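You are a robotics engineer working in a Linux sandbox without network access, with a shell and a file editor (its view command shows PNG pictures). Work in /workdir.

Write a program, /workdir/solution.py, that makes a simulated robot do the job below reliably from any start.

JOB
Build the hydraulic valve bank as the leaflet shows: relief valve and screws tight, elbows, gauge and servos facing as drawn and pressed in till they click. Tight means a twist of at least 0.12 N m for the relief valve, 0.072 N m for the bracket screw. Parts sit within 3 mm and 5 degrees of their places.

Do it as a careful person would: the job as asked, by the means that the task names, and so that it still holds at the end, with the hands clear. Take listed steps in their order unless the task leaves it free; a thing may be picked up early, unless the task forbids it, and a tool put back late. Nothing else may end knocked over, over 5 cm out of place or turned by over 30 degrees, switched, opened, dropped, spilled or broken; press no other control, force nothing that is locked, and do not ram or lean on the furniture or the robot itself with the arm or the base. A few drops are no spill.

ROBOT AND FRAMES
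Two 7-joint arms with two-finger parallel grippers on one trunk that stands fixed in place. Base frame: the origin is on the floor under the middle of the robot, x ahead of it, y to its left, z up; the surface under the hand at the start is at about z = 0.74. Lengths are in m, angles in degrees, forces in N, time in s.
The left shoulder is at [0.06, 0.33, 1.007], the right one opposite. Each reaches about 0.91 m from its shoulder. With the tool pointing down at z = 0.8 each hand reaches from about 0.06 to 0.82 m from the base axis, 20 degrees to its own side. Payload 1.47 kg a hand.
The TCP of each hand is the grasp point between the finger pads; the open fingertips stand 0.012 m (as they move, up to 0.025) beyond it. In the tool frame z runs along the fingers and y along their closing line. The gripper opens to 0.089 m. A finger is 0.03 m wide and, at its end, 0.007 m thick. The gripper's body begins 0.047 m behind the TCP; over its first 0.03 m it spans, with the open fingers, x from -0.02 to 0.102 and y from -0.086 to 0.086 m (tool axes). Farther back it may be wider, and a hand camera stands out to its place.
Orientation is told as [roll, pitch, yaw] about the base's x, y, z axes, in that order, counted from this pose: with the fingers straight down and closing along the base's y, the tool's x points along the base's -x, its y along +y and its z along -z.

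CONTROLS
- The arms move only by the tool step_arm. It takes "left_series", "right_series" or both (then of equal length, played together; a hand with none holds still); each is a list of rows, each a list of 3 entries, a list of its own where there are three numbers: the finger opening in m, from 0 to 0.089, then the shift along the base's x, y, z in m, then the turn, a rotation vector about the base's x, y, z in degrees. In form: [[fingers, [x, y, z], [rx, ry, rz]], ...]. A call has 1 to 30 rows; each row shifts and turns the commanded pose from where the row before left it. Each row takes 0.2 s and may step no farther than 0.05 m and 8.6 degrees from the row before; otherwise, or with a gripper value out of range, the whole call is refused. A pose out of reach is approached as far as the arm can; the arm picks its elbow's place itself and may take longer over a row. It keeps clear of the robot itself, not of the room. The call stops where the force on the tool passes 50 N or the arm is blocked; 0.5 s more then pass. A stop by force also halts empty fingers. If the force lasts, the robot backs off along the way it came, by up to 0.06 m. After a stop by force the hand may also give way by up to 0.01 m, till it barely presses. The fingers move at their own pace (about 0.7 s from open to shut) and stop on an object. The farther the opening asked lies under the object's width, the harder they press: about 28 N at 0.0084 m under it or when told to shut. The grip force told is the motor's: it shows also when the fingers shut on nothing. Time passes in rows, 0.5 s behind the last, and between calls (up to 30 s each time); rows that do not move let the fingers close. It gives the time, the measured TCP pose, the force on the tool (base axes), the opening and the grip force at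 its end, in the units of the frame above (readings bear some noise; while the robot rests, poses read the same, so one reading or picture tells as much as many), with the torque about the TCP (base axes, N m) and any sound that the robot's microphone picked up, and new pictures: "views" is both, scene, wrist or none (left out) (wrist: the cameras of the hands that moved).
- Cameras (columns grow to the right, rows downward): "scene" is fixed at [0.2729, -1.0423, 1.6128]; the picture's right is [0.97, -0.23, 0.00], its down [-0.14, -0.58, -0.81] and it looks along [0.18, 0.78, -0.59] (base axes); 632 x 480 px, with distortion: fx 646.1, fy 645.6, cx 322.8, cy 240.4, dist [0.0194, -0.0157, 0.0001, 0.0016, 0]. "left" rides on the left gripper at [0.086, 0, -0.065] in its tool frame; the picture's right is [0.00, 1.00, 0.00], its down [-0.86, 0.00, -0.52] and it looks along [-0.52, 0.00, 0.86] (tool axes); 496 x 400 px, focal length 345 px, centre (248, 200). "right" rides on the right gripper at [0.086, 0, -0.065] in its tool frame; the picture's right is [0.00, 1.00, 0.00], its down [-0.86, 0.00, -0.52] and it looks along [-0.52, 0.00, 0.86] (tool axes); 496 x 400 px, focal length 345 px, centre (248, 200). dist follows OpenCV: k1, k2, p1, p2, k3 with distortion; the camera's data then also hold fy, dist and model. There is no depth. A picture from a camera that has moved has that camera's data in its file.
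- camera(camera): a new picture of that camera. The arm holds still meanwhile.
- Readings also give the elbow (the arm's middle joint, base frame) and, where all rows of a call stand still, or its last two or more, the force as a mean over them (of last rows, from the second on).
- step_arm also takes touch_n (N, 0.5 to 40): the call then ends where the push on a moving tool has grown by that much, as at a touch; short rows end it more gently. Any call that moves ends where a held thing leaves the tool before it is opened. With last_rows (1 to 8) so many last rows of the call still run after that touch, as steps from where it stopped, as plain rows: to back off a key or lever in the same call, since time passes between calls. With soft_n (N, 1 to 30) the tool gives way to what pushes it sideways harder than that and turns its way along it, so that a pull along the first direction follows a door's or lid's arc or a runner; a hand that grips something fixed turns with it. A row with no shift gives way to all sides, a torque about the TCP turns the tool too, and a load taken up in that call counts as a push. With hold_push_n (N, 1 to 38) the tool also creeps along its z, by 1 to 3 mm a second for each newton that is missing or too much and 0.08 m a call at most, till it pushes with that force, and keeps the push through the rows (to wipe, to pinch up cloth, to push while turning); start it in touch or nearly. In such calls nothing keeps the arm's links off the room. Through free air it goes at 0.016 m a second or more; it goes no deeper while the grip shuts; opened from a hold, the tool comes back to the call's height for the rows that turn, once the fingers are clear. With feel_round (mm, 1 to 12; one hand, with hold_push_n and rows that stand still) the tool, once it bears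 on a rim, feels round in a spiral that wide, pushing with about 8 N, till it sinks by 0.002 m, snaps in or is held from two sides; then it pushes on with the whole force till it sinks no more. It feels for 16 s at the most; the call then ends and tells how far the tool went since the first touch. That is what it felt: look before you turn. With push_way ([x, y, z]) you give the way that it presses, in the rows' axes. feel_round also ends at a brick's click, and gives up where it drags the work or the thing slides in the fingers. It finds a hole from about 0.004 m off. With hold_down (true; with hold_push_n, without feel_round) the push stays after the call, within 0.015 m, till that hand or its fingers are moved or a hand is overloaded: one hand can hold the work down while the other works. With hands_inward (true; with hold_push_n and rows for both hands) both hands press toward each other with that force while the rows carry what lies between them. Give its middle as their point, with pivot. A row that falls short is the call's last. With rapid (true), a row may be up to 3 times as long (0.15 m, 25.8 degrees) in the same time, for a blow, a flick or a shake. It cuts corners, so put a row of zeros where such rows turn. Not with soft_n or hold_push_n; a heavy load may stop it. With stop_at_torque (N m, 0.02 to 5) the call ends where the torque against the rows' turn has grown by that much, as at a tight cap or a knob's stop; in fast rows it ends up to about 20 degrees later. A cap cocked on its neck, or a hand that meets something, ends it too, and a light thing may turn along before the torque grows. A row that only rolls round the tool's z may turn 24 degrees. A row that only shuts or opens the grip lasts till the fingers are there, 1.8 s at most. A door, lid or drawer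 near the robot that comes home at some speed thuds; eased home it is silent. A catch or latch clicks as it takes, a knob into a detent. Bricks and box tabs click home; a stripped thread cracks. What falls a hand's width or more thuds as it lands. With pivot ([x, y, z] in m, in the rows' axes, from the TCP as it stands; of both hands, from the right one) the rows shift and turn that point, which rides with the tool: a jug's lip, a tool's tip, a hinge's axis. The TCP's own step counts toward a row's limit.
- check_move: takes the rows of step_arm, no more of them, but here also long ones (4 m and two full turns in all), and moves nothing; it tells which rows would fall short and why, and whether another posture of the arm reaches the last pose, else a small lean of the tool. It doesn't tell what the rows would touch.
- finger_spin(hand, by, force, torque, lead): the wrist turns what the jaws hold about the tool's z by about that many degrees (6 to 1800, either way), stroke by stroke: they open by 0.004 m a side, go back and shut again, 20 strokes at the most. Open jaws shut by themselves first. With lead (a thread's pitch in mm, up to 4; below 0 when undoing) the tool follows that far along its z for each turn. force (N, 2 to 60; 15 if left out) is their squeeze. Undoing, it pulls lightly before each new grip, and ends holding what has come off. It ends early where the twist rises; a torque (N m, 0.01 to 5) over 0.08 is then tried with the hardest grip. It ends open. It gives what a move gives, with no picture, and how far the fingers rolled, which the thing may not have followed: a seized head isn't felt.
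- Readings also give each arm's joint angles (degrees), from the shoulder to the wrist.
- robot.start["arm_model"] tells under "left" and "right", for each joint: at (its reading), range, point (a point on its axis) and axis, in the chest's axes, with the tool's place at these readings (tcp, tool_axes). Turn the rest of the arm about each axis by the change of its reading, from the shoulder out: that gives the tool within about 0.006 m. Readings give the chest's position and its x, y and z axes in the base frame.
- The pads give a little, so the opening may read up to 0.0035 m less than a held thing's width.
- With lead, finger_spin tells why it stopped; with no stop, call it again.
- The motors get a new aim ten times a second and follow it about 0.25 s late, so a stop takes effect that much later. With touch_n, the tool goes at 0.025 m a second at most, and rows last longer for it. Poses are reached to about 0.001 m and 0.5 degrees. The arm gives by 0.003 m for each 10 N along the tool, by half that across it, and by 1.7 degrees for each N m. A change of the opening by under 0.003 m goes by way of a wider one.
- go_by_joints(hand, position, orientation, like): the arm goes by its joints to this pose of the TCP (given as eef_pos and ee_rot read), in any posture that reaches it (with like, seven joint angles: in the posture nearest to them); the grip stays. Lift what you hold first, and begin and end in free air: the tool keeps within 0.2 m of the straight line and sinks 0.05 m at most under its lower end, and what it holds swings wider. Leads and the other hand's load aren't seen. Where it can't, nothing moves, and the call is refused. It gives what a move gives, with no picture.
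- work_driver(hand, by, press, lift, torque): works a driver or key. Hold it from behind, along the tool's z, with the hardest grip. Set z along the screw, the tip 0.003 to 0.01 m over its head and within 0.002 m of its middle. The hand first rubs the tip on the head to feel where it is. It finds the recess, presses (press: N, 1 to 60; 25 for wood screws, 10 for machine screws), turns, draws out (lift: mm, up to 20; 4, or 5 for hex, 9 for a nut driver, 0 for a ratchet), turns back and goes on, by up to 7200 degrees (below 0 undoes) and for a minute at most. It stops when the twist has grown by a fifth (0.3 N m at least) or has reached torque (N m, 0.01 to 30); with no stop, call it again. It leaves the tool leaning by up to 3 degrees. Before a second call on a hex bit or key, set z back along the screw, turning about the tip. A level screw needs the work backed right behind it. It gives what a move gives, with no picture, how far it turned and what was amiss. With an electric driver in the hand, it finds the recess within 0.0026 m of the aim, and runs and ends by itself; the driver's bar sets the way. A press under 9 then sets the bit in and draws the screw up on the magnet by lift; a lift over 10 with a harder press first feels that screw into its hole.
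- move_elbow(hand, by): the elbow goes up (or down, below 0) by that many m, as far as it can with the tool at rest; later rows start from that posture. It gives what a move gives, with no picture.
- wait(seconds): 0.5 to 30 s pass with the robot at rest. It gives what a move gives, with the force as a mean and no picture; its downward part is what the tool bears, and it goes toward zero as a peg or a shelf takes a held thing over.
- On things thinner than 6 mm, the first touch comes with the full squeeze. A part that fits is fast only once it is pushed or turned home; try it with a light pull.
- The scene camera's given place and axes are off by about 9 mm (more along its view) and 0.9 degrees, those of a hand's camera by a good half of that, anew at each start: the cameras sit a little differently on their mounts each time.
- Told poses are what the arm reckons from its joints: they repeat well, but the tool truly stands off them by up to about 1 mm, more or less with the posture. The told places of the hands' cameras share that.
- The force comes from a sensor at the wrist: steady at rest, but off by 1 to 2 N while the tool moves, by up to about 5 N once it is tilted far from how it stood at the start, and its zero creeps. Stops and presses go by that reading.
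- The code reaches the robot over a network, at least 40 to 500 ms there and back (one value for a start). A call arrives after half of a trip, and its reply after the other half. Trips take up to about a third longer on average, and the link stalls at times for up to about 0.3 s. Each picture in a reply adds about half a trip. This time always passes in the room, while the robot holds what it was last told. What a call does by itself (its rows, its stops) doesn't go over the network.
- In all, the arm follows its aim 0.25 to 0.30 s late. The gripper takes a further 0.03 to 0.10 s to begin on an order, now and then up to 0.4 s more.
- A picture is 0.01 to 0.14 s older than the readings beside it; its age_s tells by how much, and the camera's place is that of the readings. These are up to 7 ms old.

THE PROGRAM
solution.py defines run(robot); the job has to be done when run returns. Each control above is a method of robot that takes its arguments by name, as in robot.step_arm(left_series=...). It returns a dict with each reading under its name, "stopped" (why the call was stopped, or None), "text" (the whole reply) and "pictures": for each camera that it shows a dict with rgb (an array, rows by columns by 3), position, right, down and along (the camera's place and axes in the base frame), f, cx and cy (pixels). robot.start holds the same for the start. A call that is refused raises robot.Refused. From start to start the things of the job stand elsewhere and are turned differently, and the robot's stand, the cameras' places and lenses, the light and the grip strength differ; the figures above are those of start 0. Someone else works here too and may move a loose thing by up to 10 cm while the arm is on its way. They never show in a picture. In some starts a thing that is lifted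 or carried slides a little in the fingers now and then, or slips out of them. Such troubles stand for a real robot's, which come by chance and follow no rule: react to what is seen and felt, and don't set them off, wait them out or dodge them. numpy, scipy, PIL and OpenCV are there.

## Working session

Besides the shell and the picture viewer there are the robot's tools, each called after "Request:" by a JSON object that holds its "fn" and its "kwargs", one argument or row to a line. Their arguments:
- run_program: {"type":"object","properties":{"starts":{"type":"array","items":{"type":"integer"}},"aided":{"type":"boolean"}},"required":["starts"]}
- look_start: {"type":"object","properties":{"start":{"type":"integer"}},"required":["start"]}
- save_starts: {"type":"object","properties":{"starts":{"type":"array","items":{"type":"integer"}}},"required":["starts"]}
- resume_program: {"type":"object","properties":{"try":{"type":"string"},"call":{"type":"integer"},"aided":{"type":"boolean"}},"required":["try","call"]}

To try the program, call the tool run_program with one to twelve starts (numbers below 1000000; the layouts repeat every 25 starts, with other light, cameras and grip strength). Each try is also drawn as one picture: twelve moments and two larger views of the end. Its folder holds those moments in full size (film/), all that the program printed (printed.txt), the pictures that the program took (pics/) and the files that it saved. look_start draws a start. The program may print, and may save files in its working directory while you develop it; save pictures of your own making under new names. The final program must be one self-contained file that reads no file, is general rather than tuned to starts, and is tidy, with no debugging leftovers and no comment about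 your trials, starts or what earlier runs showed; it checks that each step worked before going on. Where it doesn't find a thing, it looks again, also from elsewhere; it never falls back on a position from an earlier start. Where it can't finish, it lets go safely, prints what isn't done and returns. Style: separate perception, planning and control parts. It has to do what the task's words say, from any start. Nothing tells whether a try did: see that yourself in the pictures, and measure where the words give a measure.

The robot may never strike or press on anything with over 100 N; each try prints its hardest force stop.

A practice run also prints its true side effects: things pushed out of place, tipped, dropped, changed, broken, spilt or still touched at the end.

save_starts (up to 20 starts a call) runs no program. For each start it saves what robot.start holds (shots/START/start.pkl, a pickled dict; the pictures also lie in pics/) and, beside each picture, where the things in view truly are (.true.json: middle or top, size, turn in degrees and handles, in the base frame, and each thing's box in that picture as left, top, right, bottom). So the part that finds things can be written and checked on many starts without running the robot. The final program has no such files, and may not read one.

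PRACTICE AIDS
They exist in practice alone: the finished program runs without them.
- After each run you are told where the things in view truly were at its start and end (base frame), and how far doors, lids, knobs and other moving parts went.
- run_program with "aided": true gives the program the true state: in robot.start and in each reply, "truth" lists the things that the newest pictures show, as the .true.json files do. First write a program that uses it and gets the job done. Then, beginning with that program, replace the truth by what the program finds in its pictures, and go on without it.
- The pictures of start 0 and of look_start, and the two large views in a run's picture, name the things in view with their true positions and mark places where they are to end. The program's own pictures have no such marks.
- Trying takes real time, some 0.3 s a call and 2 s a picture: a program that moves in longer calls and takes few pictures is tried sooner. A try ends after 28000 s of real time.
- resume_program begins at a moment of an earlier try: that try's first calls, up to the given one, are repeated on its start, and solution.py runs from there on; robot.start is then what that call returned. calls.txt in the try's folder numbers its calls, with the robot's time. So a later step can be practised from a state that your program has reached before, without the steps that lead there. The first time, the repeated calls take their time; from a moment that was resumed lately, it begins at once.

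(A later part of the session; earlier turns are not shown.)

```bash
cd /workdir && wc -l src/*.py dev/*.py && cat src/f_control.py
```

```text
    84 src/a_geometry.py
   213 src/b_models.py
   330 src/c_views.py
   300 src/d_search.py
   488 src/e_planning.py
   426 src/f_control.py
    43 dev/ba.py
   109 dev/base.py
     6 dev/build.py
   131 dev/debug.py
    42 dev/dims.py
    34 dev/dims2.py
     5 dev/edit.py
     8 dev/elb.py
    82 dev/fcal.py
    24 dev/findtest.py
    76 dev/lab.py
    50 dev/labels.py
    16 dev/meas.py
    17 dev/nohold.py
    25 dev/palfit.py
    36 dev/plantest.py
     6 dev/resume.py
     9 dev/show.py
    17 dev/toppled.py
    10 dev/tr.py
    42 dev/util.py
  2629 total

# ======================================================================================
# Control
# ======================================================================================

LOOKING_WIDTH = 60 * MM
RETREAT = 45 * MM
MOST_STEPS = 40


class NoWay(Mishap):
    """The robot does not go the way that was planned."""


class Slip(Mishap):
    """The held part has left the fingers."""


class Arm:
    """One arm with its gripper and its camera."""

    def __init__(self, robot, side):
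        self.robot, self.side = robot, side
        self.chain, self.camera = Chain(robot.start, side), Camera()
        self.held = None  # the part between the fingers, with its pose in the tool's frame
        self.hold = None
        self.clicked = False
        self.note(robot.start)
        self.opening = min(self.gap, 0.089)

    @property
    def stance(self):
        return Stance(self.side, self.tool, self.joints)

    def note(self, reply, may_stop=False):
        """Takes in a reply's readings, and tells whether the call was stopped."""
        rotation = Rotation.from_euler("xyz", reply[f"{self.side}_ee_rot"], degrees=True).as_matrix()
        self.tool = pose(rotation @ TOOL_DOWN, reply[f"{self.side}_eef_pos"])
        self.joints, self.gap = np.array(reply[f"{self.side}_joint angles"]), reply[f"{self.side}_finger_gap"]
        self.stopped = reply.get("stopped") or ""
        self.clicked |= any(sound in reply.get("text", "") for sound in ("snap", "click"))
        if self.held and self.gap < 2 * MM:
            self.held = None
            raise Slip("the part has slipped out of the fingers")
        if self.stopped and not may_stop:
            raise Mishap(self.stopped)
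        return bool(self.stopped)

    def steps(self, shift, twist, count, **options):
        """Shifts and turns the tool in equal rows, and tells whether it was stopped on the way."""
        row = [float(self.opening), np.divide(shift, count).tolist(), np.divide(twist, count).tolist()]
        return any(self.note(self.robot.step_arm(**{f"{self.side}_series": [row] * min(30, left)}, **options), bool(options))
                   for left in range(count, 0, -30))

    def move(self, goal, stride=0.025, **options):
        """Goes straight to a pose."""
        shift, twist = goal[:3, 3] - self.tool[:3, 3], np.degrees(rotvec(goal[:3, :3] @ self.tool[:3, :3].T))
        return self.steps(shift, twist, int(max(norm(shift) / stride, norm(twist) / 6)) + 1, **options)

    def rise(self, height, stride=0.015, **options):
        return self.move(shifted(self.tool, height * Z), stride, **options)

    def swing(self, joints, splits=4):
        """Goes by the joints to a posture; in shorter legs, where the robot finds no way at once."""
        tool = self.chain.forward(joints[None])[0][0]
        angles = Rotation.from_matrix(tool[:3, :3] @ TOOL_DOWN).as_euler("xyz", degrees=True)
        try:
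            self.note(self.robot.go_by_joints(hand=self.side, position=tool[:3, 3].tolist(), orientation=angles.tolist(),
                                              like=joints.tolist()))
        except self.robot.Refused:
            if not splits:
                raise NoWay("there is no free way for the arm") from None
            self.swing((self.joints + joints) / 2, splits - 1)
            self.swing(joints, splits - 1)

    def set_fingers(self, opening):
        if abs(opening - self.opening) > MM:
            self.opening = opening
            self.steps((0, 0, 0), (0, 0, 0), 1)

    def picture(self):
        return View(self.camera, self.robot.camera(camera=self.side)["pictures"][self.side], self.tool, self.gap)

    def look(self):
        """A view without the held part, whose pose in the fingers is checked first."""
        view = self.picture().develop()
        if not self.held:
            return view
        self.held.pose = find_held(self.held, view)
        return view.behind(self.held.kind.shape, self.tool @ self.held.pose)

    def calibrate(self):
        views = []
        for opening in (0.02, 0.05, 0.089):
            self.set_fingers(opening)
            views.append(self.picture())
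        self.camera.calibrate(views)

    def take(self, part, hold):
        """Comes down on a part from over it and shuts the fingers on it."""
        goal = part.pose @ hold.tool
        if self.move(shifted(goal, 16 * MM * Z), 5 * MM, touch_n=6) or (
                self.move(goal, 2 * MM, touch_n=4) and self.tool[2, 3] > goal[2, 3] + 2 * MM):
            raise Mishap(f"the fingers met something on the way to the {part.kind.name}")
        if not self.stopped and norm(goal[:3, 3] - self.tool[:3, 3]) > 0.6 * MM:
            self.move(goal, touch_n=4)
        short = apply(inverse(self.tool), goal[:3, 3]) * [1, 0, 1]
        self.set_fingers(0)
        if self.gap < 2 * MM or (not hold.rough and not -4 * MM < self.gap - hold.width < 2 * MM):
            self.set_fingers(hold.width + PLAY)
            raise Mishap(f"the fingers did not shut squarely on the {part.kind.name}")
        return Thing(part.kind, shifted(inverse(hold.tool), short))

    def let_go(self, width):
        self.held = None
        self.set_fingers(width + PLAY)
        self.rise(RETREAT)

    def roll(self, angle, step=20, **options):
        """Turns the hand about its own axis, counter-clockwise as seen from above."""
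        return self.steps((0, 0, 0), -angle * self.tool[:3, 2], int(abs(angle) / step) + 1, **options)

    def stroke(self, start, width, angle, push, step, twist):
        """Grips, turns and goes back open to the pose `start`. Tells whether the turn met a twist."""
        self.set_fingers(0)
        self.rise(-push)
        roll = self.joints[6]
        self.roll(angle, step, stop_at_torque=twist)
        met = "torque grew" in self.stopped
        self.set_fingers(width + PLAY)
        self.roll(np.copysign(self.joints[6] - roll, -angle))
        self.move(start)
        return met

    def screw_in(self, width, angle, fitting):
        """Runs a part down its thread and tightens it slowly. Tells whether it has come tight."""
        stroke = functools.partial(self.stroke, self.tool, width)
        return (any(stroke(angle, fitting.push * MM, 20, fitting.twist / 2) for _ in range(int(3000 / abs(angle))))
                and any(stroke(max(angle, -90), fitting.push * MM, 3, fitting.twist) for _ in range(4)))


class Job:
    """Fills the seats one by one. One arm works at a time; the other waits at its side of the bench."""

    def __init__(self, robot):
        self.robot = robot
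        self.arms = {side: Arm(robot, side) for side in ("left", "right")}
        self.arm = self.arms["right"]
        self.bench = Workbench()
        self.surveys = 0
        self.placed = None     # the part that stands in the seat in hand
        self.fast = False      # it has clicked or come tight
        self.last_seen = None  # where a part was when it went missing

    def planner(self, moved=None):
        return Planner(self.bench, {side: arm.chain for side, arm in self.arms.items()}, moved)

    # Getting about

    def travel(self, goal, width):
        """Takes an arm to a stance over whatever is in the way. It arrives with its fingers open for a width."""
        if goal.side != self.arm.side:
            self.park()
            self.arm = self.arms[goal.side]
        arm, planner = self.arm, self.planner()
        load = apply(arm.held.pose, arm.held.kind.shape.corners) if arm.held else np.zeros((1, 3))
        for lowest in (0, 0.16, 0.27):
            with contextlib.suppress(NoWay):
                via, postures = planner.route(arm.stance, goal, width, load, lowest)
                if norm(via[:3, 3] - arm.tool[:3, 3]) > 2 * MM:
                    arm.move(via)
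                arm.set_fingers(0 if arm.held else width + PLAY)
                for joints in postures:
                    arm.swing(joints)
                if norm(goal.tool[:3, 3] - arm.tool[:3, 3]) > 8 * MM:
                    arm.move(goal.tool)
                return
        raise Mishap("there is no free way for the arm")

    def park(self):
        self.travel(self.planner().stance(self.arm.side, survey_poses(self.arm.chain)[-1]), LOOKING_WIDTH)

    # Looking

    def survey(self):
        """Looks the whole bench over with both cameras."""
        views, planner = [], self.planner()
        for side in sorted(self.arms, key=lambda name: name != self.arm.side):
            own = []
            for tool in survey_poses(self.arms[side].chain, self.surveys):
                with contextlib.suppress(Mishap):
                    self.travel(planner.stance(side, tool), 0.089 - PLAY)
                    if not (own or self.surveys):
                        self.arm.calibrate()
                    own.append(self.arm.picture())
            if not self.surveys:
                self.arm.camera.learn_bench(own)
            views += [view.develop() for view in own]
        self.surveys += 1
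        self.bench.survey(views)

    def inspect(self, point, distance=0.15, earlier=()):
        """Two views of a place from different sides, counting an earlier one."""
        views = list(earlier)
        while len(views) < 2:
            arms = [self.arm] + [arm for arm in self.arms.values() if arm is not self.arm and not (views or self.arm.held)]
            self.travel(self.planner().viewpoint(point, distance, {arm.side: arm.joints for arm in arms}, views), LOOKING_WIDTH)
            views.append(self.arm.look())
        return views

    def examine(self, part):
        """Finds out from close by how a part lies."""
        views = self.inspect(part.middle, 0.13 + part.kind.shape.radius)
        self.bench.loose.remove(part)
        self.last_seen = part.middle
        for found in self.bench.search(part.kind, views):
            found.sure, found.failures = norm(found.middle - part.middle) < 0.04, part.failures

    def look_for(self, kind):
        """Looks for a missing part round where it was last seen, or else all over the bench."""
        if self.last_seen is None:
            self.survey()
        else:
            point, self.last_seen = np.r_[self.last_seen[:2], TABLE], None
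            self.bench.search(kind, self.inspect(point, 0.3))

    def follow_block(self, views):
        if not self.bench.follow_block(views):
            raise Mishap("the block is not where it was")

    def look_for_block(self):
        """Finds the block after it has moved. The part that stands in its seat has gone along."""
        before = self.bench.block.pose
        self.bench.block.failures += 1
        self.arm.rise(max(0, TABLE + 0.16 - self.arm.tool[2, 3]))
        if not self.bench.find_block(self.inspect(self.bench.block.middle, 0.24 + 0.04 * (self.bench.block.failures % 4))):
            raise Mishap("the block is not to be seen")
        if self.placed:
            self.placed.pose = self.bench.block.pose @ inverse(before) @ self.placed.pose

    # Handling

    def pick(self, part, seat):
        planner = self.planner(part)
        stance, hold = planner.grasp(part, seat, self.arm.side)
        self.travel(planner.hover(stance, hold.width, ((45, 30), (25, 35), (0, 45), (0, 30))), hold.width)
        arm, views = self.arm, [self.arm.look()]
        found = follow(part, self.bench.cleared(views, part), FLAT)
        part.failures, part.sure = part.failures + 1, False
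        if found.merit < LEAST_MERIT:
            raise Mishap(f"the {part.kind.name} is not where it was")
        part.pose = found.pose
        try:
            arm.held, arm.hold = arm.take(part, hold), hold
            self.bench.loose.remove(part)
        finally:
            self.last_seen = part.middle
            arm.rise(RETREAT, 0.01)
        arm.look()

    def deliver(self, seat):
        """Takes the held part to its seat or, if it can't get there in this hold, to a better place on the bench."""
        arm = self.arm
        hold = replace(arm.hold, tool=inverse(arm.held.pose))
        seating = arm.held.failures < 3 and self.planner().seating(arm.side, seat, hold)
        if seating:
            self.insert(seat, *seating)
        else:
            self.lay_down(seat)

    def lay_down(self, seat):
        arm, planner = self.arm, self.planner()
        part = Thing(arm.held.kind, arm.tool @ arm.held.pose)
        part.pose = planner.laying(arm.side, part, seat, replace(arm.hold, tool=inverse(arm.held.pose)))
        goal = part.pose @ inverse(arm.held.pose)
        self.travel(planner.hover(planner.stance(arm.side, goal), arm.hold.width, ((0, 35), (0, 20))), arm.hold.width)
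        if not arm.move(shifted(goal, 6 * MM * Z), 5 * MM, touch_n=4):
            arm.move(shifted(goal, -3 * MM * Z), 1.5 * MM, touch_n=2.5)
        self.bench.loose.append(part)
        arm.let_go(arm.hold.width)

    def insert(self, seat, angle, rise):
        """Lowers the held part into its seat by sight and by feel, and lets it go at the height `rise` or where it stops."""
        arm, fitting, planner = self.arm, FITTINGS[seat.kind], self.planner()

        def aim(height):
            return shifted(self.bench.seat_pose(seat) @ pose(turn(Z, angle)), height * Z) @ inverse(arm.held.pose)

        def has_entered():
            return arm.tool[2, 3] < aim((fitting.depth + fitting.let_go[1]) / 2 * MM)[2, 3]

        offsets = [(0, fitting.depth + above - rise / MM) for above in (35, 25, 15)]
        self.travel(planner.hover(planner.stance(arm.side, aim(rise)), arm.hold.width, offsets), arm.hold.width)
        try:
            for above in (10, 4, 2):
                self.follow_block([arm.look()])
                arm.move(aim((fitting.depth + above) * MM), 4 * MM, touch_n=4)
            arm.move(aim(rise - MM), 1.5 * MM, touch_n=3)
            if not has_entered():
                arm.steps((0, 0, 0), (0, 0, 0), 2, hold_push_n=8, feel_round=4, push_way=[0, 0, -1])
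            if not has_entered():
                arm.held.failures += 1
                raise Mishap(f"the {seat.name} did not go in")
        except Mishap:
            arm.rise(25 * MM)
            raise
        self.placed, self.fast = Thing(seat.kind, arm.tool @ arm.held.pose), False
        self.bench.loose.append(self.placed)
        arm.let_go(arm.hold.width)

    def find_placed(self, seat, views):
        """Finds the part in its seat anew. Returns how far it has to be turned, or None if it isn't seen there."""
        self.follow_block([view.behind(seat.kind.shape, self.placed.pose) for view in views])
        found = find_seated(seat.kind, self.bench.seat_pose(seat), views)
        if found.merit > LEAST_MERIT and seat.kind is GAUGE:
            found = read_dial(found, views)
        if not found or found.merit < LEAST_MERIT:
            return None
        self.placed.pose = pose(upright(found.pose[:3, :3]), found.pose[:3, 3])
        return wrap(heading(self.bench.block.pose[:3, 0]) - heading(found.pose[:3, 0]))

    def check(self, seat):
        """Looks at the part in its seat, and works on it if it isn't finished."""
        fitting, views = FITTINGS[seat.kind], [self.arm.look()]
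        steep = angle_between(views[0].eye - self.placed.middle, Z) < 55 and views[0].sees(self.placed.middle)
        angle = self.find_placed(seat, views) if steep else None
        if angle is None:
            views = self.inspect(self.placed.middle, earlier=views if steep else ())
            angle = self.find_placed(seat, views)
        if angle is None:
            self.bench.loose.remove(self.placed)
            self.last_seen, self.placed = self.placed.middle, None
            self.bench.search(seat.kind, views)
            raise Mishap(f"the {seat.name} is not in its seat")
        height = (self.placed.pose - self.bench.seat_pose(seat))[2, 3] / MM
        home = height < 2 and (self.fast or not fitting.last_grip)
        if home and not (fitting.clicks and abs(angle) > (2.5 if fitting.swivels else 90)):
            self.bench.loose.remove(self.placed)
            self.bench.fit(seat)
            self.placed = None
        elif fitting.last_grip and height < fitting.depth and (fitting.swivels or abs(angle) < 90):
            self.fast = home
            self.fasten(seat, -200 if fitting.twist else angle * fitting.swivels)
        else:
            self.placed.sure, self.placed = True, None
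            raise Mishap(f"the {seat.name} sits askew")

    def fasten(self, seat, angle):
        """Takes the part in its seat from straight above, to turn it by an angle and press it in, or to screw it tight."""
        fitting, planner = FITTINGS[seat.kind], self.planner(self.placed)
        stance, hold, room = planner.last_grip(self.placed, angle, self.arm.side)
        self.travel(planner.hover(stance, hold.width, ((0, 45), (0, 35), (0, 25))), hold.width)
        arm, needed = self.arm, self.find_placed(seat, [self.arm.look()])
        if needed is None:
            raise Mishap(f"the {seat.name} can't be made out")
        if seat.kind.round:
            hold.tool = pose(self.placed.pose[:3, :3].T @ stance.tool[:3, :3], hold.tool[:3, 3])
        try:
            arm.take(self.placed, hold)
            if fitting.twist:
                self.fast = arm.screw_in(hold.width, room, fitting)
            else:
                arm.clicked = False
                if fitting.swivels:
                    arm.roll(room + wrap(needed - angle), 8)
                if not self.fast:
                    arm.rise(self.bench.seat_pose(seat)[2, 3] - self.placed.pose[2, 3] - 7 * MM, MM, touch_n=14)
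                    self.fast = arm.clicked
        finally:
            arm.let_go(hold.width)

    # The job

    def step(self, seat):
        """Does the next thing that a seat needs, by what is known now."""
        parts = parts_for(seat, self.bench)
        if not self.bench.block.sure:
            self.look_for_block()
        elif self.arm.held:
            self.deliver(seat)
        elif self.placed:
            self.check(seat)
        elif not parts:
            self.look_for(seat.kind)
        elif not parts[0].sure:
            self.examine(parts[0])
        else:
            self.pick(parts[0], seat)

    def fill(self, seat):
        """Works on a seat till it is finished, and tells whether it is."""
        for _ in range(MOST_STEPS):
            try:
                self.step(seat)
            except Mishap as mishap:
                print(f"{seat.name}: {mishap}")
                if isinstance(mishap, Slip):
                    self.last_seen = self.arm.tool[:3, 3]
            if seat in self.bench.fitted:
                return True
        return False

    def build(self):
        for self.arm in self.arms.values():
            self.park()
        while not self.bench.block and self.surveys < 3:
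            self.survey()
        while self.bench.block and len(self.bench.fitted) < len(SEATS) and self.fill(next_seat(self.bench)):
            pass

    def leave(self):
        """Puts down what is held, takes the hand away and tells what is left undone."""
        with contextlib.suppress(Mishap):
            if self.arm.held:
                self.lay_down(next_seat(self.bench))
            self.park()
        undone = [seat.name for seat in SEATS if seat not in self.bench.fitted]
        print("Not done: " + ", ".join(undone) if undone else "The valve bank is built.")


def run(robot):
    job = Job(robot)
    try:
        job.build()
    finally:
        job.leave()
```

```bash
cd /workdir && cat src/e_planning.py
```

```text
# ======================================================================================
# Planning
# ======================================================================================

class Mishap(Exception):
    """A step did not work, and has to be tried anew."""


@dataclass(eq=False)
class Fitting:
    """How a kind of part is held and fitted. Lengths are in mm, heights count from its seat."""
    grips: tuple        # each: the middle between the pads, the closing axis, the width
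    depth: float        # it begins to enter at this height,
    let_go: tuple       # and may be let go between these two
    last_grip: tuple = ()  # for pressing or tightening: axis, width, height of the fingertips
    swivels: bool = True   # it goes in facing any way
    twist: float = 0.0     # N m to tighten with,
    push: float = 0.0      # and how far the arm is sprung down meanwhile to keep the block from turning

    @property
    def clicks(self):
        return bool(self.last_grip) and not self.twist

    @property
    def turns(self):
        return np.arange(-180, 180, 15) if self.swivels else np.zeros(1)


ELBOW_FITTING = Fitting((((0, -4.55, 11.7), Y, 20.9), ((0, -4.55, 14), Y, 20.9), ((0, 0, 12), X, 11.8)), 10, (0, 5.5),
                        (X, 11.8, 9))
FITTINGS = {
    RELIEF: Fitting((((0, 0, 14.5), Y, 22.4),), 8, (3.3, 4.8), (Y, 22.4, 8.5), twist=0.16, push=2.5),
    SPOOL: Fitting((((0, 0, 6), Y, 14.6),), 16, (0, 10)),
    COUPLING: Fitting((((0, 0, 9), Y, 14.8), ((0, 0, 12), Y, 14.8)), 5.7, (0, 2)),
    GAUGE: Fitting((((0, 0, 13), Y, 27.6),), 9, (0, 5), (Y, 27.6, 10)),
    RED_ELBOW: ELBOW_FITTING,
    BLUE_ELBOW: ELBOW_FITTING,
    PLATE: Fitting((((0, 0, 2), Y, 47.2), ((0, -0.4, 2), X, 55.2)), 4.5, (0, 0), swivels=False),
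    SCREW: Fitting((((0, 0, 2), Y, 9),), 12, (5, 8), (Y, 9, 0.9), twist=0.085, push=0.4),
    SERVO: Fitting((((0, 0, 12.5), Y, 29.4), ((0, 0, 16), Y, 29.4), ((0, 0, 14), X, 14.7)), 8.2, (0, 3),
                   (Y, 29.4, 2.6), swivels=False)}
PLAY = 7 * MM
STEEPEST = 67
# Where a part may sit on the pads: across the finger, and how far behind its tip.
PAD_PLACES = ((0, 7), (0, 5), (0, 3.5), (8, 6), (-8, 6), (11, 4.5), (-11, 4.5), (-12.5, 4), (-13, 3), (-13.2, 2))


@dataclass(eq=False)
class Hold:
    """A way to hold a part: the tool's pose in the part's frame, and the width between the pads."""
    tool: np.ndarray
    width: float
    cost: float = 0.0
    rough: bool = False


def hold_at(middle, axis, width, slant, across, behind):
    """The hold that comes at a part `slant` degrees off its top."""
    forward = turn(axis, slant) @ -Z
    rotation = np.transpose([np.cross(axis, forward), axis, forward])
    place = np.multiply(middle, MM) - rotation @ [across * MM, 0, finger_reach(width * MM) - behind * MM]
    return Hold(pose(rotation, place), width * MM, 8 / min(FINGER_HALF_WIDTH - abs(across), behind) + abs(across) / 15)


@functools.cache
def skin_of(kind):
    return kind.shape.skin(max(1.5 * MM, kind.shape.radius / 40))


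@functools.cache
def holds_for(kind):
    """All the holds in which nothing but the pads meets a part."""
    holds, margin = [], max(0.5 * MM, kind.shape.radius / 50)
    slants = [0] + [s * a for a in (10, 20, 25, 30, 40, 50, 65, 90, 115, 130, 150) for s in (-1, 1)] + [180]
    for middle, axis, width in FITTINGS[kind].grips:
        hand = Shape(finger_solids(width * MM + 4 * margin) + HAND_BODY.solids[:1])
        for side, slant, place in itertools.product((1,) if kind.round else (1, -1), slants, PAD_PLACES):
            hold = hold_at(middle, side * axis, width, slant, *place)
            points = apply(inverse(hold.tool), skin_of(kind))
            if hand.depth_inside(points[abs(points[:, 1]) > hold.width / 2 + 1.5 * margin]).max(initial=-1) < -margin:
                holds.append(hold)
    return holds


def rough_holds(thing):
    """Holds at any heading, on whatever stands out of a part as it lies. They only serve to get it out of a tight spot."""
    holds, points = [], apply(thing.pose, skin_of(thing.kind)) - thing.middle
    for yaw, tilt in itertools.product(range(0, 360, 15), (0, -20, 20)):
        rotation = turn(Z, yaw) @ turn(Y, tilt) @ TOOL_DOWN
        x, y, z = (points @ rotation).T
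        for across, depth in itertools.product(np.array([0, -8, 8, -13, 13]) * MM, np.array([5, 7, 9, 12, 16]) * MM):
            covered = (abs(x - across) < 14 * MM) & (z < z.min() + depth - MM)
            if covered.sum() > 8:
                low, high = y[covered].min(), y[covered].max()
                one, other = (np.c_[x, z][covered & (abs(y - face) < 0.7 * MM)] for face in (low, high))
                skew, width = norm(one[:, None] - other).min() / (high - low + MM), np.ceil((high - low) / (2 * MM)) * 2 * MM
                if skew < 0.4 and 4 * MM < width < 0.07:
                    place = thing.middle + rotation @ [across, (low + high) / 2, z.min() + depth - finger_reach(width)]
                    cost = 10 * skew + 20 * MM / depth + (abs(across) + abs(one[:, 0].mean() + other[:, 0].mean())) / (8 * MM)
                    holds.append(Hold(inverse(thing.pose) @ pose(rotation, place), width, cost, rough=True))
    return holds


@functools.cache
def hand_points(width):
    """Points on the fingers as they open from a width, and points on the rest of the hand."""
    solids = finger_solids(width + PLAY)
    fingers = np.vstack([Shape(solids[0:2] + solids[4:6]).skin(4 * MM), Shape(finger_solids(width)[::4]).skin(4 * MM)])
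    return fingers, np.vstack([Shape(solids[2:4] + solids[6:8]).skin(10 * MM), HAND_BODY.skin(12 * MM)])


def turned_about(kind, where):
    """The poses in which a part takes up the same room."""
    if not kind.round:
        return where[None]
    level = heading(where[2, :3]) if abs(where[2, 2]) < 0.98 else 0
    return where @ pose(turn(Z, level + np.arange(0, 360, 15)))


class Chain:
    """Kinematics of one arm. Joint angles are in degrees, one posture to a row."""

    STIFFNESS = np.array([0, 0, 1.0, 0, 0.15, 0, 0])

    def __init__(self, start, side):
        model = start["arm_model"][side]
        chest = pose(np.transpose(start["chest axes"]), start["chest position"])
        self.at = np.array(model["at"])
        self.low, self.high = np.transpose(model["range"]) + np.array([[8, 8, 8, 36, 8, 8, 8], [-8] * 7])
        self.points = apply(chest, model["point"])
        self.axes = np.array(model["axis"]) @ chest[:3, :3].T
        self.tool = chest @ pose(np.transpose(model["tool_axes"]), model["tcp"])
        self.shoulder = self.points[1]

    def forward(self, joints):
        """The tool's poses, and a point on each joint and its axis."""
        link = np.tile(np.eye(4), (len(joints), 1, 1))
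        points, axes = [], []
        for i, (point, axis) in enumerate(zip(self.points, self.axes)):
            points.append(apply(link, point))
            axes.append(link[:, :3, :3] @ axis)
            rotation = turn(axis, joints[:, i] - self.at[i])
            link = link @ pose(rotation, point - rotation @ point)
        return link @ self.tool, np.stack(points, 1), np.stack(axes, 1)

    def forearm(self, joints):
        """Middles of balls that cover the arm from the elbow to the wrist."""
        _, points, axes = self.forward(joints)
        along = points[:, 3, None] + np.linspace(0, 1, 8)[:, None] * (points[:, 5] - points[:, 3])[:, None]
        return np.concatenate([along, points[:, 5, None] + [[-0.035], [0.035]] * axes[:, 5, None]], 1)

    def strain(self, joints):
        """How far postures are from an easy one: elbow up, wrist straight, no joint near its end."""
        room = np.minimum(joints - self.low, self.high - joints)
        return (self.STIFFNESS * np.radians(joints) ** 2).sum(-1) + 1.5 * (np.clip(1 - room / 25, 0, 1) ** 2).sum(-1)

    def follow(self, goals, joints, rounds=16, spin=False):
        """Postures near `joints` that reach the goals, and which of them do. With `spin` the last joint may wrap round."""
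        joints = np.array(joints, float)
        for i in range(rounds + 1):
            tool, points, axes = self.forward(joints)
            twist = rotvec(goals[..., :3, :3] @ np.swapaxes(tool[:, :3, :3], 1, 2))
            error = np.hstack([goals[..., :3, 3] - tool[:, :3, 3], 0.2 * twist])
            if i == rounds:
                return joints, (norm(error) < MM) & (abs(joints[:, 6]) <= self.high[6])
            motion = np.concatenate([np.cross(axes, tool[:, None, :3, 3] - points), 0.2 * axes], 2)
            jacobian = np.swapaxes(motion, 1, 2)
            inverse_jacobian = motion @ np.linalg.inv(jacobian @ motion + 1e-4 * np.eye(6))
            crowding = np.clip(1 - (joints - self.low) / 25, 0, 1) - np.clip(1 - (self.high - joints) / 25, 0, 1)
            ease = (crowding - self.STIFFNESS * np.radians(joints)) * 0.3 * (spin and i < rounds - 5)
            step = ease + (inverse_jacobian @ (error[..., None] - jacobian @ ease[..., None]))[..., 0]
            joints += np.degrees(step * np.minimum(1, 0.6 / np.maximum(abs(step[:, :6]).max(1, keepdims=True), 1e-9)))
            joints[:, :6] = np.clip(joints[:, :6], self.low[:6], self.high[:6])
            joints[:, 6] = wrap(joints[:, 6]) if spin else joints[:, 6]

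    def postures(self, goals):
        """Several postures for each goal, and their strain; it is endless for those that fall short."""
        wrists = ((0, 60), (0, -30), (80, 60), (-80, 60), (150, 40), (-150, 40))
        seeds = np.tile([[0.0, 20, 0, 90, roll, bend, 0] for roll, bend in wrists], (len(goals), 1))
        goals = goals.repeat(len(wrists), 0)
        seeds[:, 0] = heading(apply(goals, -0.25 * Z) - self.shoulder)
        tool, _, axes = self.forward(seeds)
        off = np.swapaxes(tool[:, :3, :3], 1, 2) @ goals[:, :3, :3]
        roll = np.arctan2(off[:, 1, 0] - off[:, 0, 1], off[:, 0, 0] + off[:, 1, 1])
        seeds[:, 6] = np.degrees(roll) * np.sign((axes[:, 6] * tool[:, :3, 2]).sum(1))
        joints, reached = self.follow(goals, seeds, 20, spin=True)
        return joints.reshape(-1, len(wrists), 7), np.where(reached, self.strain(joints), np.inf).reshape(-1, len(wrists))


class Obstacles:
    """The heights over the bench, widened by several margins."""

    MARGINS = (1, 3, 6, 9, 14)
    TIGHTNESS = np.array([np.inf, 2.5, 0.7, 0])
    LINK_RADIUS = 48

    def __init__(self, heights):
        cv2.circle(heights, np.int32(plan_cells(np.zeros(3), MM)).tolist(), 140, 1.2, -1)
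        self.for_links = cv2.dilate(heights, np.ones((2 * self.LINK_RADIUS - 9,) * 2))
        layers = []
        for step in np.diff((0,) + self.MARGINS):
            layers.append(cv2.dilate(layers[-1] if layers else heights, cv2.getStructuringElement(cv2.MORPH_ELLIPSE, (2 * step + 1,) * 2)))
        self.for_fingers, self.for_body = np.dstack(layers[:3]), np.dstack(layers[2:])

    @staticmethod
    def room(layers, points, above):
        """How many of the margins each set of points keeps."""
        return (points[..., 2:] - above > lookup(layers, plan_cells(points, MM))).all(-2).sum(-1)

    def tightness(self, tools, width, above=0.0):
        """What it costs to have the hand at these poses; it is endless where the hand doesn't fit."""
        fingers, body = map(np.float32, hand_points(width))
        rooms = np.zeros(len(tools), int)
        tips = box((-15.7, 15.7), (-width / 2 / MM - 9, width / 2 / MM + 9), (0, finger_reach(width) / MM), DARK).corners
        hopeful = np.flatnonzero(apply(tools, tips)[..., 2].min(1) > TABLE)
        for batch in np.array_split(hopeful, 1 + len(hopeful) // 200):
            rooms[batch] = self.room(self.for_fingers, apply(np.float32(tools[batch]), fingers), 0.8 * MM + above)
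            batch = batch[rooms[batch] > 0]
            rooms[batch] = np.minimum(rooms[batch], self.room(self.for_body, apply(np.float32(tools[batch]), body), 4 * MM + above))
        return self.TIGHTNESS[rooms]

    def clear_of(self, balls):
        return (balls[..., 2] - self.LINK_RADIUS * MM > lookup(self.for_links, plan_cells(balls, MM))).all(-1)

    def in_sight(self, eyes, point):
        """Which eyes have a point in plain view."""
        line = point + np.linspace(0.25, 1, 30)[:, None] * (eyes - point)[:, None]
        return self.room(self.for_fingers, line, 0) > 0


@dataclass(eq=False)
class Stance:
    """A pose of the tool, and a posture of one arm that reaches it."""
    side: str
    tool: np.ndarray
    joints: np.ndarray


def camera_at(eye, bearing, pitch):
    """The tool's pose with its camera at `eye`, looking `pitch` degrees off straight down toward a bearing."""
    rotation = turn(Z, bearing + 180) @ turn(Y, CAMERA_PITCH + pitch) @ TOOL_DOWN
    return pose(rotation, eye - rotation @ CAMERA_PLACE)


def survey_poses(chain, again=0):
    """Poses from which one hand's camera sees its half of the bench; each time `again` they are a little different."""
    own = np.sign(chain.shoulder[1])
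    shift = turn(Z, 135 * again) @ X * 0.04 * bool(again)
    spots = [(0.48, 0.35, 1.12, 0), (0.48, 0.08, 1.12, 0), (0.70, 0.08, 1.12, 0), (0.70, 0.35, 1.12, 0), (0.70, 0.62, 1.12, 0),
             (0.52, 0.16, 1.28, 25), (0.50, 0.52, 1.28, 25), (0.22, 0.73, 1.12, 0), (0.40, 0.62, 1.15, 0)]
    eyes = np.array(spots)[:, :3] * [1, own, 1] + shift
    return camera_at(eyes, heading(eyes - chain.shoulder), np.array(spots)[:, 3])


class Planner:
    """Chooses hands, holds and ways for the bench as it stands, without the thing that is being moved."""

    def __init__(self, bench, chains, moved=None):
        self.bench, self.chains = bench, chains
        self.obstacles = Obstacles(bench.heights(moved))

    def reach(self, side, tools):
        """The strain of reaching each pose with the forearm clear, and the posture for it."""
        chain = self.chains[side]
        alike = np.round(np.c_[tools[:, :3, [0, 2]].reshape(-1, 6) * 20, tools[:, :3, 3] * 60])
        _, first, group = np.unique(alike, axis=0, return_index=True, return_inverse=True)
        joints, strain = chain.postures(tools[first])
        strain[~self.obstacles.clear_of(chain.forearm(joints.reshape(-1, 7))).reshape(strain.shape)] = np.inf
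        return strain.min(1)[group], joints[np.arange(len(first)), strain.argmin(1)][group]

    def stance(self, side, tool):
        strain, joints = self.reach(side, tool[None])
        if np.isinf(strain[0]):
            raise Mishap("a pose is out of reach")
        return Stance(side, tool, joints[0])

    def costs(self, places, holds, sides, rises=(0,), wanted=True):
        """For each hand, what it costs to hold a part in each of some places in each way; and how high it can be let go."""
        tools = places[:, None] @ np.array([hold.tool for hold in holds])
        widths = np.array([hold.width for hold in holds])
        slant = angle_between(tools[..., :3, 2], -Z)
        open_ = (slant < STEEPEST) & (abs(tools[..., 2, 1]) < 0.72) & wanted
        costs, heights = np.full(slant.shape, np.inf), np.zeros(slant.shape)
        for width, rise in itertools.product(np.unique(widths), rises):
            chosen = open_ & (widths == width) & np.isinf(costs)
            heights[chosen] = rise
            costs[chosen] = self.obstacles.tightness(shifted(tools[chosen], rise * Z), width) + (rise - rises[0]) / (3 * MM)
        costs += 2 * (slant / 60) ** 2 + 6 * tools[..., 2, 1] ** 2
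        by_side, fits = {side: costs.copy() for side in sides}, np.isfinite(costs)
        for side in sides if fits.any() else ():
            by_side[side][fits] += self.reach(side, tools[fits])[0]
        return by_side, heights

    def seat_costs(self, seat, holds, sides):
        """As `costs`, for each of the turns that a part may have in its seat."""
        low, high = FITTINGS[seat.kind].let_go
        places = self.bench.seat_pose(seat) @ pose(turn(Z, FITTINGS[seat.kind].turns))
        return self.costs(places, holds, sides, np.linspace(low, high, 1 + int((high - low) / 1.3)) * MM)

    def free_spots(self, near):
        """Places on the bench with room to put a part down, the handiest first."""
        taken = self.obstacles.for_fingers[::2, ::2, 0] > TABLE + MM
        room = cv2.distanceTransform(np.uint8(~taken) & filled(self.bench.outline), cv2.DIST_L2, 5) * PLAN_CELL
        worth = np.where(room > 0.03, np.minimum(room, 0.06) * 8 - norm(PLAN - near[:2]) - 1.5 * np.clip(PLAN[..., 0] - 0.6, 0, 1), -9)
        for _ in range(10):
            if worth.max() > -9:
                spot = PLAN[np.unravel_index(worth.argmax(), worth.shape)]
                worth[norm(PLAN - spot) < 0.09] = -9
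                yield np.r_[spot, 0]

    def halfway(self, thing, seat, holds, taking):
        """Where to put a part down so that it can be fitted from there: the cost, hand, hold and pose.

        `taking` tells for each hand what it costs to have the part in each of `holds`.
        """
        kind, later = thing.kind, holds_for(thing.kind)
        fitting = {side: costs.min(0) for side, costs in self.seat_costs(seat, later, self.chains)[0].items()}
        fittable, easiest = np.isfinite(np.min(list(fitting.values()), 0)), np.min(list(taking.values()), 0)
        takable = np.isfinite(easiest) & (easiest <= np.sort(easiest)[:10 if holds[0].rough else 120].max())
        rests = [thing.pose[2, :3]] if holds[0].rough else [(1, 0, 0) if up[0] and kind.round else up for up in kind.rests[:3]]
        if thing.pose[2, 2] < -0.7:
            rests += [(1, 0, -0.5), (0, 1, -0.5)]  # let go like this, it tips onto its side
        best, good = (np.inf,), 0
        for spot in self.free_spots((thing.middle + self.bench.block.middle) / 2):
            places = shifted(resting(kind, rests, 30, kind.floors[-1]), spot)
            turns = np.array([turned_about(kind, where) for where in places])
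            shape = turns.shape[:2] + (-1,)
            puts, drops = self.costs(turns.reshape(-1, 4, 4), holds, taking, np.array([0, 1.5, 3, 6, 12]) * MM, takable)
            takes = self.costs(turns.reshape(-1, 4, 4), later, self.chains, wanted=fittable)[0]
            onward = np.min([(takes[side] + fitting[side]).reshape(shape).min((1, 2)) for side in takes], 0)
            onward = np.minimum(onward, 40 + 30 * np.clip(-places[:, 2, 2], 0, 1))
            for side in taking:
                costs = (puts[side] + taking[side] + drops / (2 * MM)).reshape(shape) + onward[:, None, None]
                place, variant, hold = least = np.unravel_index(costs.argmin(), costs.shape)
                where = shifted(turns[place, variant], drops.reshape(shape)[least] * Z)
                best = min(best, (costs.min(), side, hold, where), key=lambda choice: choice[0])
            good += best[0] < 40 or holds[0].rough
            if good == 3:
                break
        return best

    def grasp(self, thing, seat, handy):
        """How to pick a part up: the stance and the hold. The hand that is `handy` is preferred."""
        for holds in (holds_for(thing.kind), None):
            places = turned_about(thing.kind, thing.pose) if holds else thing.pose[None]
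            holds = holds or rough_holds(thing)
            taking = self.costs(places, holds, self.chains)[0] if holds else {}
            for side in taking:
                taking[side] += [hold.cost + 0.5 * (side != handy) for hold in holds]
                taking[side] += 3 * (thing.kind is GAUGE) * abs(places[:, None, :3, 0] @ thing.pose[:3, 1])
            least = {side: costs.min(0) for side, costs in taking.items()}
            if np.isinf(list(least.values())).all():
                continue
            choices = [(np.inf,)]
            if not holds[0].rough:
                for side, costs in self.seat_costs(seat, holds, self.chains)[0].items():
                    totals = least[side] + costs.min(0)
                    choices.append((totals.min() + 3, side, totals.argmin()))
            if min(choices)[0] > 16:
                choices.append(self.halfway(thing, seat, holds, least)[:3])
            self.note = min(choices) #DBG
            if np.isfinite(min(choices)[0]):
                _, side, hold = min(choices)
                tool = places[taking[side][:, hold].argmin()] @ holds[hold].tool
                return self.stance(side, tool), replace(holds[hold], tool=inverse(thing.pose) @ tool)
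        raise Mishap(f"there is no way to take hold of the {thing.kind.name}")

    def seating(self, side, seat, hold):
        """For a held part, its turn in the seat and the height at which to let it go; None if it can't get there."""
        costs, rises = self.seat_costs(seat, [hold], [side])
        turns = FITTINGS[seat.kind].turns
        costs = costs[side][:, 0] + abs(turns) / 90 * FITTINGS[seat.kind].clicks
        return (turns[costs.argmin()], rises[costs.argmin(), 0]) if np.isfinite(costs.min()) and not hold.rough else None

    def laying(self, side, thing, seat, hold):
        """The pose on the bench for a held part."""
        best = self.halfway(thing, seat, [hold], {side: np.zeros(1)})
        if np.isinf(best[0]):
            raise Mishap(f"there is no room to put the {thing.kind.name} down")
        return best[3]

    def last_grip(self, thing, angle, handy):
        """How to work a part from straight above: the stance, the hold, and as much of a turn by `angle` as there is room for."""
        axis, width, tips = FITTINGS[thing.kind].last_grip
        holds = [hold_at((0, 0, tips + 1), side * axis, width, 0, 0, 1) for side in (1, -1)]
        tools = (turned_about(thing.kind, thing.pose)[:, None] @ np.array([hold.tool for hold in holds])).reshape(-1, 4, 4)
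        sweep, choices = np.linspace(0, angle, 13), []
        tightness = np.array([self.obstacles.tightness(tools @ pose(turn(Z, -part)), width * MM, -0.5 * MM) for part in sweep])
        for side, chain in self.chains.items():
            strain, joints = self.reach(side, tools)
            rolls = joints[:, 6] + np.outer(sweep, chain.forward(joints)[2][:, 6, 2])
            free = np.logical_and.accumulate(np.isfinite(tightness) & (abs(rolls) < chain.high[6]))
            costs = np.where(free[1], strain + np.where(free, tightness, 15).mean(0) + 0.5 * (side != handy), np.inf)
            best = costs.argmin()
            choices.append((costs[best], side, Stance(side, tools[best], joints[best]), sweep[free[:, best].sum() - 1]))
        cost, _, stance, room = min(choices)
        if np.isinf(cost):
            raise Mishap(f"the {thing.kind.name} can't be reached from above")
        return stance, Hold(inverse(thing.pose) @ stance.tool, width * MM), room

    def hover(self, stance, width, offsets):
        """The stance at the first of some offsets (mm back along the fingers, mm up) that is free and within reach."""
        chain = self.chains[stance.side]
        tools = shifted(stance.tool, np.array(offsets) @ [-stance.tool[:3, 2], Z] * MM)
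        joints, reached = chain.follow(tools, np.tile(stance.joints, (len(tools), 1)))
        free = reached & np.isfinite(self.obstacles.tightness(tools, width))
        if not free.any():
            raise Mishap("there is no room over the place")
        return Stance(stance.side, tools[free.argmax()], joints[free.argmax()])

    def viewpoint(self, point, distance, now, earlier=()):
        """A stance from which to see a point, from another side than the earlier views. `now` has each free arm's posture."""
        bearings, pitches = np.meshgrid(np.arange(0, 360, 30), (-CAMERA_PITCH, -15, 0, 25))
        ways = turn(Z, bearings.ravel()) @ turn(Y, -pitches.ravel()) @ -Z
        eyes = np.vstack([point - ways * distance, point - ways * (distance + 0.07)])
        tools = camera_at(eyes, np.tile(bearings.ravel(), 2), np.tile(pitches.ravel(), 2))
        costs = self.obstacles.tightness(tools, 60 * MM, 10 * MM) + 20 * (norm(eyes - point) - distance)
        costs += 8 * ~self.obstacles.in_sight(eyes, point) + angle_between(eyes - point, Z) / 60
        for view in earlier:
            costs += np.clip(40 - angle_between(eyes - point, view.eye - point), 0, 40) / 6
        choices = []
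        for order, (side, posture) in enumerate(now.items()):
            strain, joints = self.reach(side, tools)
            totals = costs + strain + abs(joints - posture).max(1) / 120 + 3 * order
            choices.append((totals.min(), Stance(side, tools[totals.argmin()], joints[totals.argmin()])))
        cost, stance = min(choices, key=lambda choice: choice[0])
        if np.isinf(cost):
            raise Mishap("a place can't be looked at")
        return stance

    def route(self, start, goal, width, load, lowest):
        """The lowest free way from one stance to another, at least `lowest` over the bench: a pose to rise to, and postures to pass.

        `load` has points on the held part, in the tool's frame.
        """
        chain = self.chains[start.side]
        ends, postures = np.array([start.tool, goal.tool]), np.array([start.joints, goal.joints])
        inward = unit((chain.shoulder - ends[:, :3, 3]) * [1, 1, 0])

        def is_clear(joints, margin):
            tools = chain.forward(joints)[0]
            return (self.obstacles.tightness(tools, width, margin).max() < 3 - margin / (3 * MM)
                    and self.obstacles.clear_of(chain.forearm(joints)).all()
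                    and self.obstacles.room(self.obstacles.for_body, apply(tools, load), margin).min() > 0)

        levels = np.array([0, 0.09, 0.12, 0.16, 0.21, 0.27, 0.33, 0.4])
        for level, drawn_in in itertools.product(TABLE + levels[levels >= lowest], (0, 0.4)):
            rises = np.clip(level - ends[:, 2, 3], 0, None)[:, None]
            vias = shifted(ends, rises * (Z + drawn_in * inward))
            joints, reached = chain.follow(vias, postures)
            reached |= rises[:, 0] == 0
            steps = 3 + int(abs(joints[1] - joints[0]) @ [0.7, 0.7, 0.5, 0.5, 0.25, 0.25, 0.12])
            path = np.linspace(*joints, steps)
            slants = np.linspace(postures, joints, 8)[1:].reshape(-1, 7)
            if reached.all() and is_clear(path, 8 * MM) and (not drawn_in or is_clear(slants, 0)):
                return vias[0], self.legs(chain, path)
        raise Mishap("no way is clear for the arm")

    def legs(self, chain, path):
        """Postures on a path between which the tool keeps near the straight line."""
        places = chain.forward(path)[0][:, :3, 3]
        bulge = norm(places - np.linspace(places[0], places[-1], len(path))).max()
        if len(path) < 5 or (bulge < 0.08 and places[:, 2].min() > places[[0, -1], 2].min() - 0.02):
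            return [path[-1]]
        return self.legs(chain, path[:len(path) // 2 + 1]) + self.legs(chain, path[len(path) // 2:])


def leaning_side(servo):
    """A servo that lies on its side goes in with the hand leaning toward one end of the block: +1 or -1."""
    return np.round(servo.pose[2, 0])


def next_seat(bench):
    """The seat to fill next. The servos' are taken from such an end that the hand always leans over an empty one."""
    seats = [seat for seat in SEATS if seat not in bench.fitted]
    if seats[0].kind is not SERVO:
        return seats[0]
    taken = sum(seat.place[0] for seat in bench.fitted if seat.kind is SERVO)
    way = -taken or sum(leaning_side(thing) for thing in bench.loose if thing.kind is SERVO)
    return min(seats, key=lambda seat: way * seat.place[0])


def parts_for(seat, bench):
    """The loose parts that would do for a seat, the best first."""
    way = -np.sign(sum(other.place[0] for other in [seat, *bench.fitted] if other.kind is SERVO))
    return sorted((thing for thing in bench.loose if thing.kind is seat.kind), key=lambda thing: (
        thing.failures, way * leaning_side(thing), norm(thing.middle - bench.seat_pose(seat)[:3, 3])))
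```

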